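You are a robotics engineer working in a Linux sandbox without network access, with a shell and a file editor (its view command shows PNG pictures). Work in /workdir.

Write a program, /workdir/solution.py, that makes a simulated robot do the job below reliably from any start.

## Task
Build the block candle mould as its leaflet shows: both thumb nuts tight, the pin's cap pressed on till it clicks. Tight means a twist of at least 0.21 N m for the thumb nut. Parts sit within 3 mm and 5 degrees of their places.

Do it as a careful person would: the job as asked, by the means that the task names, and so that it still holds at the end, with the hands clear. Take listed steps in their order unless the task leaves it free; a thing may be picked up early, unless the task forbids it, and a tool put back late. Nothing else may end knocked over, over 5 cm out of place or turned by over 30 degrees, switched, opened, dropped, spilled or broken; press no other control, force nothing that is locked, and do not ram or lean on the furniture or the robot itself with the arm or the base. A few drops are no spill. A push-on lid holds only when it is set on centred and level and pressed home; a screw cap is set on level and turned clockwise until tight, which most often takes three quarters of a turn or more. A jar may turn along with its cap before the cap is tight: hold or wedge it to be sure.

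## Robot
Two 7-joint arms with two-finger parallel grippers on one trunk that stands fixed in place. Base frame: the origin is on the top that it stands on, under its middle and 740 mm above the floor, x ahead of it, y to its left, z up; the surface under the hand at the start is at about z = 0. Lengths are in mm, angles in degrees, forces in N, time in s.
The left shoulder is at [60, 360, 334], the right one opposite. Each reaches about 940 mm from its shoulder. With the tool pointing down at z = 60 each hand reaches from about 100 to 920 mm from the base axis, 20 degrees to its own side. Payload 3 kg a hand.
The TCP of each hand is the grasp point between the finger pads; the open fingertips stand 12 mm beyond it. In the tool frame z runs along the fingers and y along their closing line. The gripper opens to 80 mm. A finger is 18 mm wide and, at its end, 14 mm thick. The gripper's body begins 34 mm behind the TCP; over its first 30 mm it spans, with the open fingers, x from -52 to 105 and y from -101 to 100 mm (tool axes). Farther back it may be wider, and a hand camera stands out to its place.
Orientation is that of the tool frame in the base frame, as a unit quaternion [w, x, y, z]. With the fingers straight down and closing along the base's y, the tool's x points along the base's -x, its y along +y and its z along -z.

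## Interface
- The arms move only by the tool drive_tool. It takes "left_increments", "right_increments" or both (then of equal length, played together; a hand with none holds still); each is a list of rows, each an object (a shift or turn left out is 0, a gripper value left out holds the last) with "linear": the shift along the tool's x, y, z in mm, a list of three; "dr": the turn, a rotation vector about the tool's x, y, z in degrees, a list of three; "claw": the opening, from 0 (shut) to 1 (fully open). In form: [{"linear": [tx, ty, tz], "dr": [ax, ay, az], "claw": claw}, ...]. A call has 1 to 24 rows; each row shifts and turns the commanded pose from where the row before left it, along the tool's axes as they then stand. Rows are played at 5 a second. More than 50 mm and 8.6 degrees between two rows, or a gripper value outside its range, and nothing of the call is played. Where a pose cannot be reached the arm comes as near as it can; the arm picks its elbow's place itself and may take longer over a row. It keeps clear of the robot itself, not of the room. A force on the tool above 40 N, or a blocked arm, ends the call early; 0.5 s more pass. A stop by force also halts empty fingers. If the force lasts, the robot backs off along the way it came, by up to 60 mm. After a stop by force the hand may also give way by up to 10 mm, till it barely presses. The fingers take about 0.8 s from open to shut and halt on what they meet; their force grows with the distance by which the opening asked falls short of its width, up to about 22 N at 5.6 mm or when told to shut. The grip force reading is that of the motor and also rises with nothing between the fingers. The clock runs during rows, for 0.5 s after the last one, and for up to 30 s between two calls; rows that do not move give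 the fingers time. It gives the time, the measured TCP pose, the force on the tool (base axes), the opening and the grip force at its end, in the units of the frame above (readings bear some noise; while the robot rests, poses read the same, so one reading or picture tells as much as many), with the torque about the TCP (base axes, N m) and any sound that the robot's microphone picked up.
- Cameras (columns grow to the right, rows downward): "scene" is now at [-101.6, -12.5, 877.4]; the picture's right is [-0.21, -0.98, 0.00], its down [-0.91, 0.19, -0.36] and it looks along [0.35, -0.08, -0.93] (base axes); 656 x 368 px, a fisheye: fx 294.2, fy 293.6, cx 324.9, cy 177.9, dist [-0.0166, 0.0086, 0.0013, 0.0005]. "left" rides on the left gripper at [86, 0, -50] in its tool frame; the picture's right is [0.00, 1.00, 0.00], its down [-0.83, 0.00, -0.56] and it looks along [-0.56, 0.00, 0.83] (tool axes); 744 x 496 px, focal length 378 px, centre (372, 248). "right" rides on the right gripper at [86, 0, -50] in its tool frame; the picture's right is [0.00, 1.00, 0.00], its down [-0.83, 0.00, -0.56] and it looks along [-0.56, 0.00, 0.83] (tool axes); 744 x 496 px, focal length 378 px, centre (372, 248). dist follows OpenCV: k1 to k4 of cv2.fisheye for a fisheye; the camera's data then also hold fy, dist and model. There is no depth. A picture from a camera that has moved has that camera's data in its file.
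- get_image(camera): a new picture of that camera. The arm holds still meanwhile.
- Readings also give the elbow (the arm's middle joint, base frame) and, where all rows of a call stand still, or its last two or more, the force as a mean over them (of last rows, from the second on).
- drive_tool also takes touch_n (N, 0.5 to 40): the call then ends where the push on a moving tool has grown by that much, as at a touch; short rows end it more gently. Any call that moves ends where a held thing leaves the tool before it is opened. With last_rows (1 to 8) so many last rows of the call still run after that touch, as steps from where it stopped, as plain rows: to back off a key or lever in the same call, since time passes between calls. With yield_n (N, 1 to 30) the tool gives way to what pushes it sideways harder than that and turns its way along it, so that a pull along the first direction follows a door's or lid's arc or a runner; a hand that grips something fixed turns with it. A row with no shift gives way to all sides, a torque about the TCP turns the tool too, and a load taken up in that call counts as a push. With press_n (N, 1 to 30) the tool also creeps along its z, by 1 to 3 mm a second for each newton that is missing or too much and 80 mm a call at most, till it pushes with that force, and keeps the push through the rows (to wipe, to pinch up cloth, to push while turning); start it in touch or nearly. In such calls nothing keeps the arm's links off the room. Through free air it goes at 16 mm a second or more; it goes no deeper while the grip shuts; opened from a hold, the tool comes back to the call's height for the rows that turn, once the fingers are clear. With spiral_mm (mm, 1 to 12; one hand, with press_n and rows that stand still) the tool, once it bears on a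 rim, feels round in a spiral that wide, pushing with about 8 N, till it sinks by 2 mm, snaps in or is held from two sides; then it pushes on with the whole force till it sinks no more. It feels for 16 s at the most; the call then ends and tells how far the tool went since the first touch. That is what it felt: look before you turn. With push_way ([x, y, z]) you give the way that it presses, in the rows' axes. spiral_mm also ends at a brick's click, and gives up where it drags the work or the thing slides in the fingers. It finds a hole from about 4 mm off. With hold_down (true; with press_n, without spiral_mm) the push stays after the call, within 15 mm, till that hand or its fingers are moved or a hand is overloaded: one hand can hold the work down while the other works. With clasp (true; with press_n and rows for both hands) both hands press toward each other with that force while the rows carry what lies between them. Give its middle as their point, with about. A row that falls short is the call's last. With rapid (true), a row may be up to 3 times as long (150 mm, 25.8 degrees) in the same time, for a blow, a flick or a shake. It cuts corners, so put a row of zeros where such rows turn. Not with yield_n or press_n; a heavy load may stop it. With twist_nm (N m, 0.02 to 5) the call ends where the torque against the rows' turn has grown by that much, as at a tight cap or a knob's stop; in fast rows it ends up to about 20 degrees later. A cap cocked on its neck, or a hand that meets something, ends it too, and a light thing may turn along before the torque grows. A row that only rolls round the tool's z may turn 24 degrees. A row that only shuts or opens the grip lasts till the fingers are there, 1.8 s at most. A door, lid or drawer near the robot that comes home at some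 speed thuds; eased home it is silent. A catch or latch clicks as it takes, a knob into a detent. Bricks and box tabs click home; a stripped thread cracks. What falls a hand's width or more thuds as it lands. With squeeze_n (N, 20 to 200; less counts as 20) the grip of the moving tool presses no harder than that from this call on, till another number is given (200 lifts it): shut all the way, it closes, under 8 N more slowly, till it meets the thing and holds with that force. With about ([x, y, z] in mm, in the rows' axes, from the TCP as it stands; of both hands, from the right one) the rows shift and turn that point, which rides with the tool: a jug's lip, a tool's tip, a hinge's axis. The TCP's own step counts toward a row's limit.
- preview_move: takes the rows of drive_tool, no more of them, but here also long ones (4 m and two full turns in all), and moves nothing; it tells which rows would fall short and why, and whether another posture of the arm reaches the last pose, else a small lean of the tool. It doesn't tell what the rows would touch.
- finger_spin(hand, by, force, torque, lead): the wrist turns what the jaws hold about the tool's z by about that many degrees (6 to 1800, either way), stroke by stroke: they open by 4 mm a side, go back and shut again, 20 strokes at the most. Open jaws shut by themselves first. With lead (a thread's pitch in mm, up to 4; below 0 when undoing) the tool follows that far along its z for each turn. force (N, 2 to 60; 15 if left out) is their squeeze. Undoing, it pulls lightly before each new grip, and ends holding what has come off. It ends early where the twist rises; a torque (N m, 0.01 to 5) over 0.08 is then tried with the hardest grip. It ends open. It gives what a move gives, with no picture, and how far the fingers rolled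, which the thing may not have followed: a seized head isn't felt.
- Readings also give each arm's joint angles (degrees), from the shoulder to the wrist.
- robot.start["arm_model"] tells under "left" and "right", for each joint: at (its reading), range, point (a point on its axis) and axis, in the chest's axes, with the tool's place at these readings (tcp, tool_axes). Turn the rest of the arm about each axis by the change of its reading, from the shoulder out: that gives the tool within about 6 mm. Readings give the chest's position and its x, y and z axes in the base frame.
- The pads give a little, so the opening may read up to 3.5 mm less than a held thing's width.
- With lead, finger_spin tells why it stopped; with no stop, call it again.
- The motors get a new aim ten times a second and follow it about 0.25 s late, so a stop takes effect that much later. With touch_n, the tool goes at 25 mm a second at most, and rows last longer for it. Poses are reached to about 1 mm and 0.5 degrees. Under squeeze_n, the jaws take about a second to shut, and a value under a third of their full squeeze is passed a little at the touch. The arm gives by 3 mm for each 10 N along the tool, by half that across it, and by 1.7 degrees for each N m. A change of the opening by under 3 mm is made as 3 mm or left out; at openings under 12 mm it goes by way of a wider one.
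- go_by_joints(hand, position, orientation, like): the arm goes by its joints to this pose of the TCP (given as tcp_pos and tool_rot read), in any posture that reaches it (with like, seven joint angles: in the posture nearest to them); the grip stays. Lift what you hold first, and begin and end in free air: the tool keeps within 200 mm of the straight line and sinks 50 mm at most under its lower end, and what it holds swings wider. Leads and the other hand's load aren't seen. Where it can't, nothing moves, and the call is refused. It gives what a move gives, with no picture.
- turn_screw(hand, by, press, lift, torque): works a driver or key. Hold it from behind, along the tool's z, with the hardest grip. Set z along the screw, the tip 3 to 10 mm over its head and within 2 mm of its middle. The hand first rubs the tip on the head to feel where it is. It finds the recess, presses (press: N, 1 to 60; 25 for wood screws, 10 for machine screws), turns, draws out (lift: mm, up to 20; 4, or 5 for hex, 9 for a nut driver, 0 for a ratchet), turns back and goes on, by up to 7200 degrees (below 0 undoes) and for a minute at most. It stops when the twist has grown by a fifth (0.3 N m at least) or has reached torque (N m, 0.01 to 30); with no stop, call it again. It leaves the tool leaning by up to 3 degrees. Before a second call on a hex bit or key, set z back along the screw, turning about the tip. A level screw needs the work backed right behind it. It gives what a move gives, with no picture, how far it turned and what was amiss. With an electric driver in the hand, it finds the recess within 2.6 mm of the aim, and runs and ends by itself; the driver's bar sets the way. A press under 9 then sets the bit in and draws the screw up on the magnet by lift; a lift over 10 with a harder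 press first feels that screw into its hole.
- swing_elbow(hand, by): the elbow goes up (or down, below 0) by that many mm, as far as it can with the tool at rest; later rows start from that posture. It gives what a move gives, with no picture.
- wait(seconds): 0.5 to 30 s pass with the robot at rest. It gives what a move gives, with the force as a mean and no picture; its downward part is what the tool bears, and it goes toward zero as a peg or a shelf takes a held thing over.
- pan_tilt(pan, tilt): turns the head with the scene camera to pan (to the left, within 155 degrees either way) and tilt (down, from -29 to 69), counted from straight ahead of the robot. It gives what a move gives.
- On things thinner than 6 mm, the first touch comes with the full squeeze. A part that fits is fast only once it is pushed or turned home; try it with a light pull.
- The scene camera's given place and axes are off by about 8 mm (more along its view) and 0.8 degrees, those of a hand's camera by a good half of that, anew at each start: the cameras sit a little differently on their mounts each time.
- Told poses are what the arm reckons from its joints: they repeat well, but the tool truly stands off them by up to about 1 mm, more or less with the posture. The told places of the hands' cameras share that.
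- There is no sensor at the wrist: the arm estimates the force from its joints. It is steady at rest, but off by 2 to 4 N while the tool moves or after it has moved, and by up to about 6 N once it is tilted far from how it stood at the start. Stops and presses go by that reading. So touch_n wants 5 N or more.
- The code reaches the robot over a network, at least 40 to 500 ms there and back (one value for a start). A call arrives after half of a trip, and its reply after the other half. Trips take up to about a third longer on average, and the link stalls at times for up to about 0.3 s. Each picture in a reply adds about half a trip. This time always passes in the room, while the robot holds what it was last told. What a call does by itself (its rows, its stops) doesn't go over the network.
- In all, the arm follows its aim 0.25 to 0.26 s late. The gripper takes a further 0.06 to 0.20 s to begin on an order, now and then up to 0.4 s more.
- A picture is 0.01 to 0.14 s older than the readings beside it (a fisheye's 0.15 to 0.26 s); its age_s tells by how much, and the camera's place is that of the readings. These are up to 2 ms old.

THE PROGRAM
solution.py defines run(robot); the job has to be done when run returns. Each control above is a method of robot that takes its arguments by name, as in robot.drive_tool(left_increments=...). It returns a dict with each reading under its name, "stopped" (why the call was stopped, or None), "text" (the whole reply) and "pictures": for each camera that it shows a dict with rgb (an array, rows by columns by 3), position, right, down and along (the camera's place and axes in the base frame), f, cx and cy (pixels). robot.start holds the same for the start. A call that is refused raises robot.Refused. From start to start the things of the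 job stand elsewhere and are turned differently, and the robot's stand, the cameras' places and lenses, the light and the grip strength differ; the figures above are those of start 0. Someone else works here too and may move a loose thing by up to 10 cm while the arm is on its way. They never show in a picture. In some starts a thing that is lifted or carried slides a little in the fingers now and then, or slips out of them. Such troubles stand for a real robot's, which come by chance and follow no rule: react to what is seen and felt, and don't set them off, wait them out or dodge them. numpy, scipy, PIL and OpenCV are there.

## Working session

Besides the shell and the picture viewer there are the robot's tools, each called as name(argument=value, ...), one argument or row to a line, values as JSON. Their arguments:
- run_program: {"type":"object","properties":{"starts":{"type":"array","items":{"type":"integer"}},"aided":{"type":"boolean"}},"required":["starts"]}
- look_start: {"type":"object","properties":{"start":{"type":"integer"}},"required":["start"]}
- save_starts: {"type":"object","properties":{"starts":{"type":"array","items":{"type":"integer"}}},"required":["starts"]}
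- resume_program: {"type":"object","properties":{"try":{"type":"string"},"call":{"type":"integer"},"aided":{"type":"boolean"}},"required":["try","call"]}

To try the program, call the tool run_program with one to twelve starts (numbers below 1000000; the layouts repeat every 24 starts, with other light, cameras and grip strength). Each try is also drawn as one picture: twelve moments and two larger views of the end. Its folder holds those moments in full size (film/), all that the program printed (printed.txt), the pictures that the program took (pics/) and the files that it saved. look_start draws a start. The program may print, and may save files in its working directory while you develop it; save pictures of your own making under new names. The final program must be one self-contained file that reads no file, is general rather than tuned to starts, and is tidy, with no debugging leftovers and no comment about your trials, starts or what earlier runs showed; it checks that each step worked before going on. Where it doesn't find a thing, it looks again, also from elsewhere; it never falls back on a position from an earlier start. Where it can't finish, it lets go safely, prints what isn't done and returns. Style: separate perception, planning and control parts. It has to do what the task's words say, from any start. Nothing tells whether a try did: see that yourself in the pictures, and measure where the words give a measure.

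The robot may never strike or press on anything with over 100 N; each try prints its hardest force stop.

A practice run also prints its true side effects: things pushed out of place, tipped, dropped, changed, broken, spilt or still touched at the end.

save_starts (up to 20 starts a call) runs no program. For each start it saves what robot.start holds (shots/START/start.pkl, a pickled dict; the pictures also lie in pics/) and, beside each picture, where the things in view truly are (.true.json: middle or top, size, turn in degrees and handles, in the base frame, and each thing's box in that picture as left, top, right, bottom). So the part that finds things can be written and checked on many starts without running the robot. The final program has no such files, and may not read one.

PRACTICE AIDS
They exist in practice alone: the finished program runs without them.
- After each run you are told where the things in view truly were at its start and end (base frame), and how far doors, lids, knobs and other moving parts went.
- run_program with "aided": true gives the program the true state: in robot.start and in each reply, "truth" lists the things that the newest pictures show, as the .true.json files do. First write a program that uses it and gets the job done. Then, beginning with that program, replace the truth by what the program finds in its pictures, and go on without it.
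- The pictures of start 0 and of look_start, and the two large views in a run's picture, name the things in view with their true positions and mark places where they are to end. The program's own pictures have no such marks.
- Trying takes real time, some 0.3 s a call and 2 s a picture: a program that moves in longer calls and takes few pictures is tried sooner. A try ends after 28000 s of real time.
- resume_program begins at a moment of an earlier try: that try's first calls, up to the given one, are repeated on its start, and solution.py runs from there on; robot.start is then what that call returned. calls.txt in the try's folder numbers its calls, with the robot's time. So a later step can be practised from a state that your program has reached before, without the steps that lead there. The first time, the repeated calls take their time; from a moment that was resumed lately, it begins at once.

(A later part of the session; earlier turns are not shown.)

```bash
cd /workdir; ls; wc -l src/*.py
```

```text
__pycache__
dev
log.txt
pics
runs
shots
solution.py
src
start0
tmp
   158 src/10_geometry.py
   353 src/20_kit.py
   405 src/30_perception.py
   129 src/40_arm_model.py
   382 src/50_planner.py
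   261 src/60_control.py
   224 src/70_lookout.py
   350 src/80_job.py
  2262 total
```

```bash
cd /workdir; cat src/10_geometry.py src/20_kit.py
```

```text
"""Builds the block candle mould as its leaflet shows.

The file has five parts: geometry, the kit, perception, planning and control, and then the job.
Lengths are in mm and angles in degrees; poses are 4 x 4 matrices in the robot's base frame.
"""
import contextlib
import copy
import itertools
from collections import Counter
from dataclasses import dataclass, field

import cv2
import numpy as np
from scipy.optimize import least_squares
from scipy.spatial import cKDTree
from scipy.spatial.transform import Rotation


class Trouble(Exception):
    """A step did not work; the text says what was seen or felt."""
    weight = 1.0  # how much it counts toward giving the step up


class Refusal(Trouble):
    """The robot would not carry out a motion; nothing has moved."""
    weight = 0.0


class Shortfall(Trouble):
    """A hand did not get to its aim, though nothing stopped it."""


class NoWay(Trouble):
    """The planner finds no way to do a step."""
    weight = 3.0


class Impasse(Exception):
    """The job can't be finished; the text says why."""


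# ================================================================================================
# Geometry
# ================================================================================================

def shift(x=0.0, y=0.0, z=0.0):
    pose = np.eye(4)
    pose[:3, 3] = x, y, z
    return pose


def turn(x=0.0, y=0.0, z=0.0):
    """The turn about the rotation vector (x, y, z)."""
    pose = np.eye(4)
    pose[:3, :3] = cv2.Rodrigues(np.radians([float(x), float(y), float(z)]))[0]
    return pose


def upright(x, y, z=0.0, yaw=0.0):
    return shift(x, y, z) @ turn(z=yaw)


def nudge(step):
    """The pose of six numbers: a shift, then a rotation vector."""
    return shift(*step[:3]) @ turn(*step[3:6])


def as_step(pose):
    return np.r_[pose[:3, 3], Rotation.from_matrix(pose[:3, :3]).as_rotvec(degrees=True)]


def inverse(pose):
    return np.linalg.inv(pose)


def between(start, end, length, angle=8.0):
    """Poses in equal steps on the straight way from one pose to another, without the first."""
    step = as_step(inverse(start) @ end)
    count = int(np.ceil(max(np.linalg.norm(step[:3]) / length, np.linalg.norm(step[3:]) / angle, 1e-6)))
    return [start @ nudge(step * (k + 1) / count) for k in range(count)]


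def carry(pose, points):
    return np.asarray(points, float) @ pose[:3, :3].T + pose[:3, 3]


def yaw_of(pose):
    return float(np.degrees(np.arctan2(pose[1, 0], pose[0, 0])))


def tilt_of(pose):
    return float(np.degrees(np.arccos(np.clip(pose[2, 2], -1, 1))))


def turned_like(pose, yaw):
    """A pose turned on the spot about the upright."""
    return upright(*pose[:3, 3], yaw) @ shift(*-pose[:3, 3]) @ pose


def levelled(pose, z):
    return upright(*pose[:2, 3], z, yaw_of(pose))


def apart(first, second):
    """The level distance between two poses."""
    return float(np.linalg.norm(first[:2, 3] - second[:2, 3]))


def bearing(start, end):
    return float(np.degrees(np.arctan2(end[1] - start[1], end[0] - start[0])))


def is_near(first, second, length, angle):
    step = as_step(inverse(first) @ second)
    return np.linalg.norm(step[:3]) <= length and np.linalg.norm(step[3:]) <= angle


def unit(vectors):
    return vectors / np.maximum(np.linalg.norm(vectors, axis=-1, keepdims=True), 1e-9)


def box(x, y, z):
    """A box from its three (low, high) spans; a single number is a half width."""
    return np.array([(-span, span) if np.isscalar(span) else span for span in (x, y, z)], float).T


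def drum(radius, span, x=0.0):
    """Boxes that about fill an upright cylinder from within."""
    halves = [radius * np.array([np.cos(angle), np.sin(angle)])
              for angle in np.radians([45] if radius < 4 else [17, 45, 73])]
    return [box((x - along, x + along), across, span) for along, across in halves]


def box_distance(points, boxes):
    """Signed distances of points (..., 3) from each of the boxes: (..., number of boxes)."""
    boxes = np.asarray(boxes)
    out = np.maximum(boxes[:, 0] - points[..., None, :], points[..., None, :] - boxes[:, 1])
    return np.linalg.norm(np.maximum(out, 0), axis=-1) + np.minimum(out.max(axis=-1), 0)


def box_skin(solid, spacing):
    """Points on the faces of a box."""
    axes = [np.linspace(low, high, int(np.ceil((high - low) / spacing)) + 1) for low, high in solid.T]
    grid = np.stack(np.meshgrid(*axes), -1).reshape(-1, 3)
    return grid[((grid == solid[0]) | (grid == solid[1])).any(axis=1)]


def rectangle(half_x, half_y, x=0.0, y=0.0):
    return np.array([[-1, -1], [1, -1], [1, 1], [-1, 1]]) * [half_x, half_y] + [x, y]


def ring(radius, sides, x=0.0, y=0.0):
    angles = np.arange(sides) * 2 * np.pi / sides
    return np.c_[x + radius * np.cos(angles), y + radius * np.sin(angles)]


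UP = np.array([0.0, 0.0, 1.0])
FINGERS_DOWN = np.diag([-1.0, 1.0, -1.0, 1.0])


# ================================================================================================
# The kit
# ================================================================================================

class Shape:
    """The edges that a camera can see of a thing, and boxes that fill it."""

    def __init__(self, spacing, *solids):
        self.spacing = spacing
        self.solids = np.array(solids)
        self.skin = np.concatenate([box_skin(solid, max(5.0, spacing)) for solid in solids])
        self.corners = np.concatenate([box_skin(solid, 999) for solid in solids])
        self.edges = np.zeros((0, 4, 3))  # a point, the edge's way, and the normals of its two faces
        self.rods, self.domes = [], []

    def line(self, start, end, face, other_face):
        start, way = np.array(start, float), np.subtract(end, start)
        count = max(1, round(np.linalg.norm(way) / self.spacing) - 1)
        samples = [[start + way * (k + 1) / (count + 1), unit(way), face, other_face]
                   for k in range(count)]
        self.edges = np.concatenate([self.edges, samples])
        return self

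    def rim(self, outline, z, up=1, hole=False):
        """The border of a face that looks up or down; outlines run anticlockwise."""
        for start, end in zip(outline, np.roll(outline, -1, axis=0)):
            side = [0, 0, up] if hole else np.cross([*unit(end - start), 0], [0, 0, 1])
            self.line([*start, z], [*end, z], [0, 0, up], side)
        return self

    def prism(self, outline, low, high):
        ways = np.c_[unit(np.roll(outline, -1, axis=0) - outline), np.zeros(len(outline))]
        for corner, before, after in zip(outline, np.roll(ways, 1, axis=0), ways):
            if np.cross(before, after)[2] > 0:
                self.line([*corner, low], [*corner, high], *np.cross([before, after], [0, 0, 1]))
        return self.rim(outline, high).rim(outline, low, up=-1)

    def bore(self, outline, low, high):
        return self.rim(outline, high, hole=True).rim(outline, low, up=-1, hole=True)

    def dome(self, radius, top, fillet):
        """The rounded upper border of a round thing, which shows only on the far side."""
        self.domes.append((radius - fillet, top - fillet, fillet))
        return self

    def rod(self, radius, low, high, x=0.0):
        self.rods.append((radius, low, high, x))
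        return self

    def joined(self, parts):
        """This shape with others on it, which are given with their places, turned by quarter turns."""
        whole = copy.copy(self)
        for shape, place in parts:
            edges = shape.edges @ place[:3, :3].T
            edges[:, 0] += place[:3, 3]
            whole.edges = np.concatenate([whole.edges, edges[::3]])
            whole.solids = np.concatenate([whole.solids, np.sort(carry(place, shape.solids), axis=1)])
        return whole

    def seen_from(self, eye):
        """Points on the edges that face an eye, and the edges' ways there."""
        facing = np.einsum('nk,nfk->nf', unit(eye - self.edges[:, 0]), self.edges[:, 2:]).max(axis=1)
        seen = [self.edges[facing > 0.12, :2]]
        for radius, low, high, x in self.rods:
            off = eye[:2] - [x, 0]
            if np.linalg.norm(off) > 2 * radius:
                heights = np.linspace(low, high, round((high - low) / self.spacing) + 2)[1:-1]
                for side in (1, -1):
                    angle = np.arctan2(off[1], off[0]) + side * np.arccos(radius / np.linalg.norm(off))
                    seen.append([[[x + radius * np.cos(angle), radius * np.sin(angle), z], [0, 0, 1]]
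                                 for z in heights])
        for radius, z, fillet in self.domes:
            outward = level_spots(ring(1, 40 if radius > 3 else 16), 0)
            along, up = outward @ eye - radius, eye[2] - z
            slope = np.arctan2(up, along) - np.arccos(fillet / np.maximum(np.hypot(along, up), fillet))
            points = outward * (radius + fillet * np.cos(slope))[:, None] + np.outer(z + fillet * np.sin(slope), UP)
            ways = unit(np.roll(points, -1, axis=0) - np.roll(points, 1, axis=0))
            seen.append(np.stack([points, ways], axis=1)[(slope > 0.05) & (slope < np.pi / 2)])
        return np.concatenate(seen).transpose(1, 0, 2)


def level_spots(outline, z):
    return np.c_[outline, np.full(len(outline), z)]


def axis_spots(low, high):
    return np.outer(np.linspace(low, high, 6), [0, 0, 1])


BASE_TOP, POST_TOP, BAR_TOP, STUD_TIP, STUD_X, SOCKET_AT = 21.0, 107.0, 125.0, 138.0, 78.0, 36.0
THREAD, LEAD = 6.5, 1.0  # how far a nut is screwed down from where it drops to, and how far with each turn
SOCKETS = rectangle(SOCKET_AT, SOCKET_AT)


def base_shape():
    studs = [solid for x in (-STUD_X, STUD_X)
             for solid in drum(6, (BASE_TOP, POST_TOP), x) + drum(3, (POST_TOP, STUD_TIP), x)]
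    shape = Shape(3.0, box(95, 56, (0, BASE_TOP)), *studs).prism(rectangle(95, 56), 0, BASE_TOP)
    shape.rim(rectangle(24, 24), BASE_TOP, hole=True)
    for x, y in SOCKETS:
        shape.rim(rectangle(9.5, 9.5, x, y), BASE_TOP, hole=True)
    for x in (-STUD_X, STUD_X):
        shape.rod(6, BASE_TOP, POST_TOP, x).rod(3, POST_TOP + 2, STUD_TIP - 2, x)
    return shape


def post_shape():
    side = np.array([(-9, -9), (-2.5, -9), (-2.5, -5), (2.5, -5), (2.5, -9)])
    outline = np.concatenate([side @ turn(z=90 * k)[:2, :2].T for k in range(4)])
    ribs = [box(x, y, (0, 100)) for x in ((-9, -2.5), (2.5, 9)) for y in ((-9, -2.5), (2.5, 9))]
    shape = Shape(5.0, box(5, 5, (0, 100)), *ribs).prism(outline, 0, 100)
    shape.spacing = 1.3
    return shape.rim(outline, 100).rim(outline, 0, up=-1)


def wall_shape():
    shape = Shape(4.0, box(30.5, 2, (0, 86))).prism(rectangle(30.5, 2), 0, 86)
    shape.spacing = 1.0
    for x in (-30.5, 30.5):
        for z, up in ((0, -1), (86, 1)):
            shape.line([x, -2, z], [x, 2, z], [0, 0, up], [np.sign(x), 0, 0])
    return shape


def frame_shape():
    half = np.array([(-47, -47), (47, -47), (47, -13), (90, -13), (90, 13), (47, 13)])
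    rails = [box(*spans, (0, 10)) for rail in ((-47, -29), (29, 47))
             for spans in ((47, rail), (rail, 47))]
    shape = Shape(3.0, *rails, box((47, 90), 13, (0, 10)), box((-90, -47), 13, (0, 10)))
    shape.prism(np.r_[half, -half], 0, 10).prism(rectangle(29, 29)[::-1], 0, 10)
    return shape.bore(ring(3.75, 12, STUD_X), 0, 10).bore(ring(3.75, 12, -STUD_X), 0, 10)


def bar_shape():
    shape = Shape(3.0, box(90, 9, (0, 8))).prism(rectangle(90, 9), 0, 8).bore(ring(3.3, 12), 0, 8)
    return shape.bore(ring(3.75, 12, STUD_X), 0, 8).bore(ring(3.75, 12, -STUD_X), 0, 8)


def rack_shape():
    shape = Shape(5.0, box(73.3, 126.2, (0, 18))).prism(rectangle(73.3, 126.2), 0, 18)
    for x, y in rectangle(25, 25, -26.5, 78.5):
        shape.rim(rectangle(10, 10, x, y), 18, hole=True)
    return shape.rim(ring(11.4, 24, 50.4, 78.5), 18, hole=True)


@dataclass(eq=False)
class Hold:
    """A way to hold a part: the tool's pose in the part's frame, and the width between the fingers."""
    pose: np.ndarray
    width: float
    cost: float = 0.0
    rough: bool = False  # good only for moving the part to a better spot


def tip_depth(pitch):
    """How far the fingertips of a leaning hand reach below its grasp point."""
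    return 12 * np.cos(np.radians(pitch)) + 9 * np.sin(np.radians(abs(pitch)))


def holds(width, floor, places, yaws, pitches=(0, 12, -12, 25, -25, 38, -38, 50), cost=0.0):
    """Holds whose fingertips reach down to a floor, at places (x, y) of the part turned by yaws."""
    return [Hold(turn(z=yaw) @ shift(x, y, floor + tip_depth(pitch)) @ FINGERS_DOWN @ turn(y=pitch),
                 width, cost + abs(pitch) / 12 + 0.3 * rank)
            for (rank, (x, y)), yaw, pitch in itertools.product(enumerate(places), yaws, pitches)]


def rough_holds(width, rim, yaws, cost=4.0):
    """Holds on the near side of a low part by a leaning hand, whose fingertips reach just past a rim."""
    leans = ((-12, 2, 11.3), (-18, 2, 12.3), (-24, 2, 13.1), (46, 2, 11.1), (51, 6, 9))  # pitch, floor, reach
    return [Hold(hold.pose, width, cost + floor / 4 + 4 / bite, True)
            for (pitch, floor, reach), bite in itertools.product(leans, (6, 2))
            for hold in holds(width, floor, [(np.sign(pitch) * (rim + reach - bite), 0)], yaws, [pitch])]


@dataclass(eq=False)
class Kind:
    """One sort of thing. Its frame has the origin under its middle and z up, as it is built in."""
    name: str
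    shape: Shape
    paint: str
    spots: np.ndarray  # points inside it, where a camera sees its paint
    period: float = 180.0  # the turn about z after which it looks the same
    rest: np.ndarray = field(default_factory=shift)  # how it is laid out on the table
    steepest: float = 0.0  # how far from upright it can be once it has fallen
    reversible: bool = False  # whether it is the same upside down
    holds: list = field(default_factory=list)

    @property
    def height(self):
        return self.shape.corners[:, 2].max()

    @property
    def girth(self):
        """How far it reaches out from its axis."""
        return np.linalg.norm(self.shape.corners[:, :2], axis=1).max()

    @property
    def flips(self):
        return [shift(), shift(z=self.height) @ turn(x=180)][:1 + self.reversible]

    @property
    def twins(self):
        """The turns that leave it looking the same."""
        return [flip @ turn(z=yaw) for flip in self.flips for yaw in np.arange(0, 360, self.period or 22.5)]


BASE = Kind('base', base_shape(), 'metal', level_spots(np.r_[[(0, 0)], rectangle(88, 49)], 18))
RACK = Kind('rack', rack_shape(), 'wood', period=360.0,
            spots=level_spots(np.r_[[(30, 0)], rectangle(45, 118, 20), rectangle(18, 40, 45)], 16))
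LEAFLET = Kind('leaflet', Shape(12.0, box(210, (0, 4), (0, 297))).prism(rectangle(210, 2, 0, 2), 0, 297),
               'paper', np.array([(x, 2, 6) for x in (0, -200, -100, 100, 200)]), 360.0, turn(x=-27))
REST = Kind('rest', Shape(5.0, box(42, 75, (0, 12))), 'wood', np.zeros((0, 3)))
PAD = Kind('pad', Shape(2.0, box(23, 23, (0, 14))).prism(rectangle(23, 23), 0, 14)
           .rim(ring(11, 24), 14, hole=True), 'pink', level_spots(ring(17, 8), 12), 90.0, steepest=180)
PIN = Kind('pin', Shape(3.0, *drum(2, (0, 118)), *drum(10, (0, 5))).rod(2, 6, 117)
           .rim(ring(10, 24), 5).rim(ring(10, 24), 0, up=-1).dome(2, 118, 0.5),
           'metal', axis_spots(5, 110), 0.0, steepest=120)
POST = Kind('post', post_shape(), 'metal', axis_spots(25, 95), 90.0, steepest=90, reversible=True)
WALL, WALL_SPOTS = wall_shape(), np.array([(x, 0, z) for z in (50, 80) for x in (0, -20, 20)])
FLUTED_WALL = Kind('fluted wall', WALL, 'teal', WALL_SPOTS, steepest=90, reversible=True)
SMOOTH_WALL = Kind('smooth wall', WALL, 'amber', WALL_SPOTS, steepest=90, reversible=True)
FRAME = Kind('frame', frame_shape(), 'black',
             level_spots(np.r_[ring(38, 4), rectangle(38, 38), [(62, 0), (-62, 0)]], 8),
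             rest=shift(z=12), steepest=25)
BAR = Kind('bar', bar_shape(), 'red', level_spots([(x, 0) for x in (12, -12, 45, -45, 66, -66)], 6),
           rest=shift(z=12), steepest=25)
NUT = Kind('nut', Shape(2.0, *drum(13.8, (4, 14))).rim(ring(13.8, 36), 14).rod(13.8, 4, 14)
           .rim(ring(13.8, 36), 4, up=-1).rim(ring(3.25, 12), 14, hole=True),
           'brass', level_spots(ring(8.5, 6), 12), 0.0, steepest=180)
CAP = Kind('cap', Shape(1.5, *drum(9, (0, 14))).rim(ring(9, 36), 0, up=-1).rod(9, 0, 12)
           .dome(9, 15, 3), 'black', level_spots(np.r_[[(0, 0)], ring(4, 5)], 8), 0.0, steepest=180)
RACKED = (PIN, POST, FLUTED_WALL, SMOOTH_WALL)

HALVES, QUARTERS, ALL_ROUND = (0, 180), (0, 90, 180, 270), np.arange(0, 360, 22.5)
PAD.holds = holds(46, 5.5, [(0, 0), (-15, 0), (15, 0)], QUARTERS, (0, 15, -15, 30, -30, -38, 50))
PAD.holds += [hold for skew in (0, 10, -10, 20, -20) for hold in
              rough_holds(46 + abs(skew) / 2, 19 - abs(skew) / 3, np.add(QUARTERS, skew), 4 + abs(skew) / 8)]
PIN.holds = holds(4, 98, [(0, 0)], ALL_ROUND)
POST.holds = holds(18, 77, [(0, 0)], QUARTERS)
FLUTED_WALL.holds = SMOOTH_WALL.holds = holds(61, 71, [(0, 0)], (90, 270)) + holds(4, 71, [(0, 0)], HALVES, cost=8)
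FRAME.holds = holds(18, 1, [(17, 38), (17, -38), (-17, 38), (-17, -38)], HALVES) + holds(
    26, 1, [(60, 0), (-60, 0)], HALVES)
BAR.holds = holds(18, 1, [(-14, 0), (14, 0), (-45, 0), (45, 0)], HALVES)
NUT.holds = holds(27.5, 3, [(0, 0)], ALL_ROUND) + rough_holds(27.5, 0, np.arange(0, 360, 11.25))
CAP.holds = holds(18, 2, [(0, 0)], ALL_ROUND) + rough_holds(18, 0, np.arange(0, 360, 11.25))
# The base is taken by the web between two sockets, with a corner of each fingertip in one of them.
BASE.holds = [hold for pitch in (40, -28) for hold in holds(50, 14.5, [(np.sign(pitch) * 38, 0)], (90, 270), [pitch])]
# Poses of the shut fingers with their tips, or the lower edge of these, just over the cap's middle.
CAP_PUSHES = [hold for pitch, x in ((0, 0), (20, -4.4), (-20, 4.4), (35, -0.5), (-35, 0.5))
              for hold in holds(0, 19, [(x, 0)], ALL_ROUND, [pitch])]


@dataclass(eq=False)
class Seat:
    """Where a part belongs on another, and through what depth it is guided on its way down."""
    kind: Kind
    place: np.ndarray
    depth: float
    on: object = None
    drops: tuple = (0,)  # the heights above its place at which it may be let go
    guides: list = field(default_factory=list)  # the seats of the parts whose tops lead it in
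    part: object = None  # what sits in it
    fast: bool = False  # whether that is screwed tight or has clicked home

    @property
    def pose(self):
        return self.place if self.on is None else self.on.pose @ self.place

    @property
    def mouth(self):
        """Its pose, moved as far as the tops of its guides stand off their own places."""
        if not self.guides:
            return self.pose
        tops = [[0, 0, guide.kind.height] for guide in self.guides]
        due = np.array([carry(guide.pose, top) for guide, top in zip(self.guides, tops)])[:, :2] @ [1, 1j]
        seen = np.array([carry(guide.part.pose, top) for guide, top in zip(self.guides, tops)])[:, :2] @ [1, 1j]
        off = (seen - due).mean()
        yaw = np.angle((seen[-1] - seen[0]) * np.conj(due[-1] - due[0]), deg=True) if len(due) > 1 else 0
        return shift(off.real, off.imag) @ self.pose @ turn(z=yaw)

    @property
    def done(self):
        return self.part is not None and (self.fast or self.kind not in (NUT, CAP))

    def misfit(self, thing):
        """How far off this seat a thing is, as a share of what is allowed."""
        off = inverse(self.pose) @ thing.pose
        if self.kind is NUT:
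            off[2, 3] = max(off[2, 3], 0)
        return max(np.linalg.norm(off[:3, 3]) / (3.8 if self.kind is CAP else 2.8), tilt_of(off) / 4)


def leaflet_steps(base):
    """The seats of the leaflet's steps 2 to 9, in their order."""
    pad = Seat(PAD, shift(z=17), 4, base, drops=(0, 1))
    pin = Seat(PIN, shift(z=26), 5, base, guides=[pad])
    posts = [Seat(POST, shift(x, y, 7), 14, base) for x, y in SOCKETS]
    walls = [Seat(kind, turn(z=90 * k) @ shift(0, -SOCKET_AT, BASE_TOP), POST_TOP - BASE_TOP, base,
                  drops=(17, 22, 28), guides=[posts[k], posts[(k + 1) % 4]])
             for kind, k in ((FLUTED_WALL, 1), (FLUTED_WALL, 3), (SMOOTH_WALL, 0), (SMOOTH_WALL, 2))]
    return [pad, pin, *posts, *walls, Seat(FRAME, shift(z=POST_TOP), 31, base),
            Seat(BAR, shift(z=117), 27, base, guides=[pin]),
            *(Seat(NUT, shift(x, 0, BAR_TOP + THREAD), 6.5, base) for x in (-STUD_X, STUD_X)),
            Seat(CAP, shift(z=136), 8, base, guides=[pin])]


def rack_slots(rack):
    """The rack's slots; either kind of wall may stand in those of the walls."""
    return [Seat(PIN, shift(50.4, 78.5, 5), 13, rack),
            *(Seat(POST, shift(x, y, 5), 13, rack) for x, y in rectangle(25, 25, -26.5, 78.5)),
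            *(Seat(kind, shift(-26.5, 3.5 - 38 * k, 5), 13, rack)
              for k in range(4) for kind in (FLUTED_WALL, SMOOTH_WALL))]


@dataclass(eq=False)
class Thing:
    """A thing in the room. Its place is counted from what it stands on, and moves with that."""
    kind: Kind
    place: np.ndarray
    on: object = None
    drift: np.ndarray = field(default_factory=shift)  # how far off its place the latest pictures show it
    astray: bool = False  # whether it has to be looked for

    @property
    def anchor(self):
        return self.place if self.on is None else self.on.pose @ self.place

    @property
    def pose(self):
        return self.anchor @ self.drift

    @property
    def middle(self):
        return carry(self.pose, [0, 0, self.kind.height / 2])

    @property
    def fallen(self):
        return self.on is None and tilt_of(self.place) > 1

    def put(self, pose, on=None):
        self.place, self.on, self.drift = pose if on is None else inverse(on.pose) @ pose, on, shift()


def hand_solids(opening):
    """Boxes that fill the gripper and its camera, in the tool frame; the first six are the fingers."""
    fingers = [box(half, np.sort(side * (opening / 2 + np.array(out))), span) for side in (1, -1)
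               for half, out, span in ((9, (0, 14), (-10, 12)), (10.5, (0, 21), (-22, -10)),
                                       (10.5, (0, 27), (-35, -22)))]
    return np.array([*fingers, box(22, 101, (-103, -34)), box((-52, -22), 16, (-76, -38)),
                     box((76, 117), 14, (-80, -41)), box((22, 100), 14, (-103, -66)),
                     box(45, 45, (-170, -100))])
```

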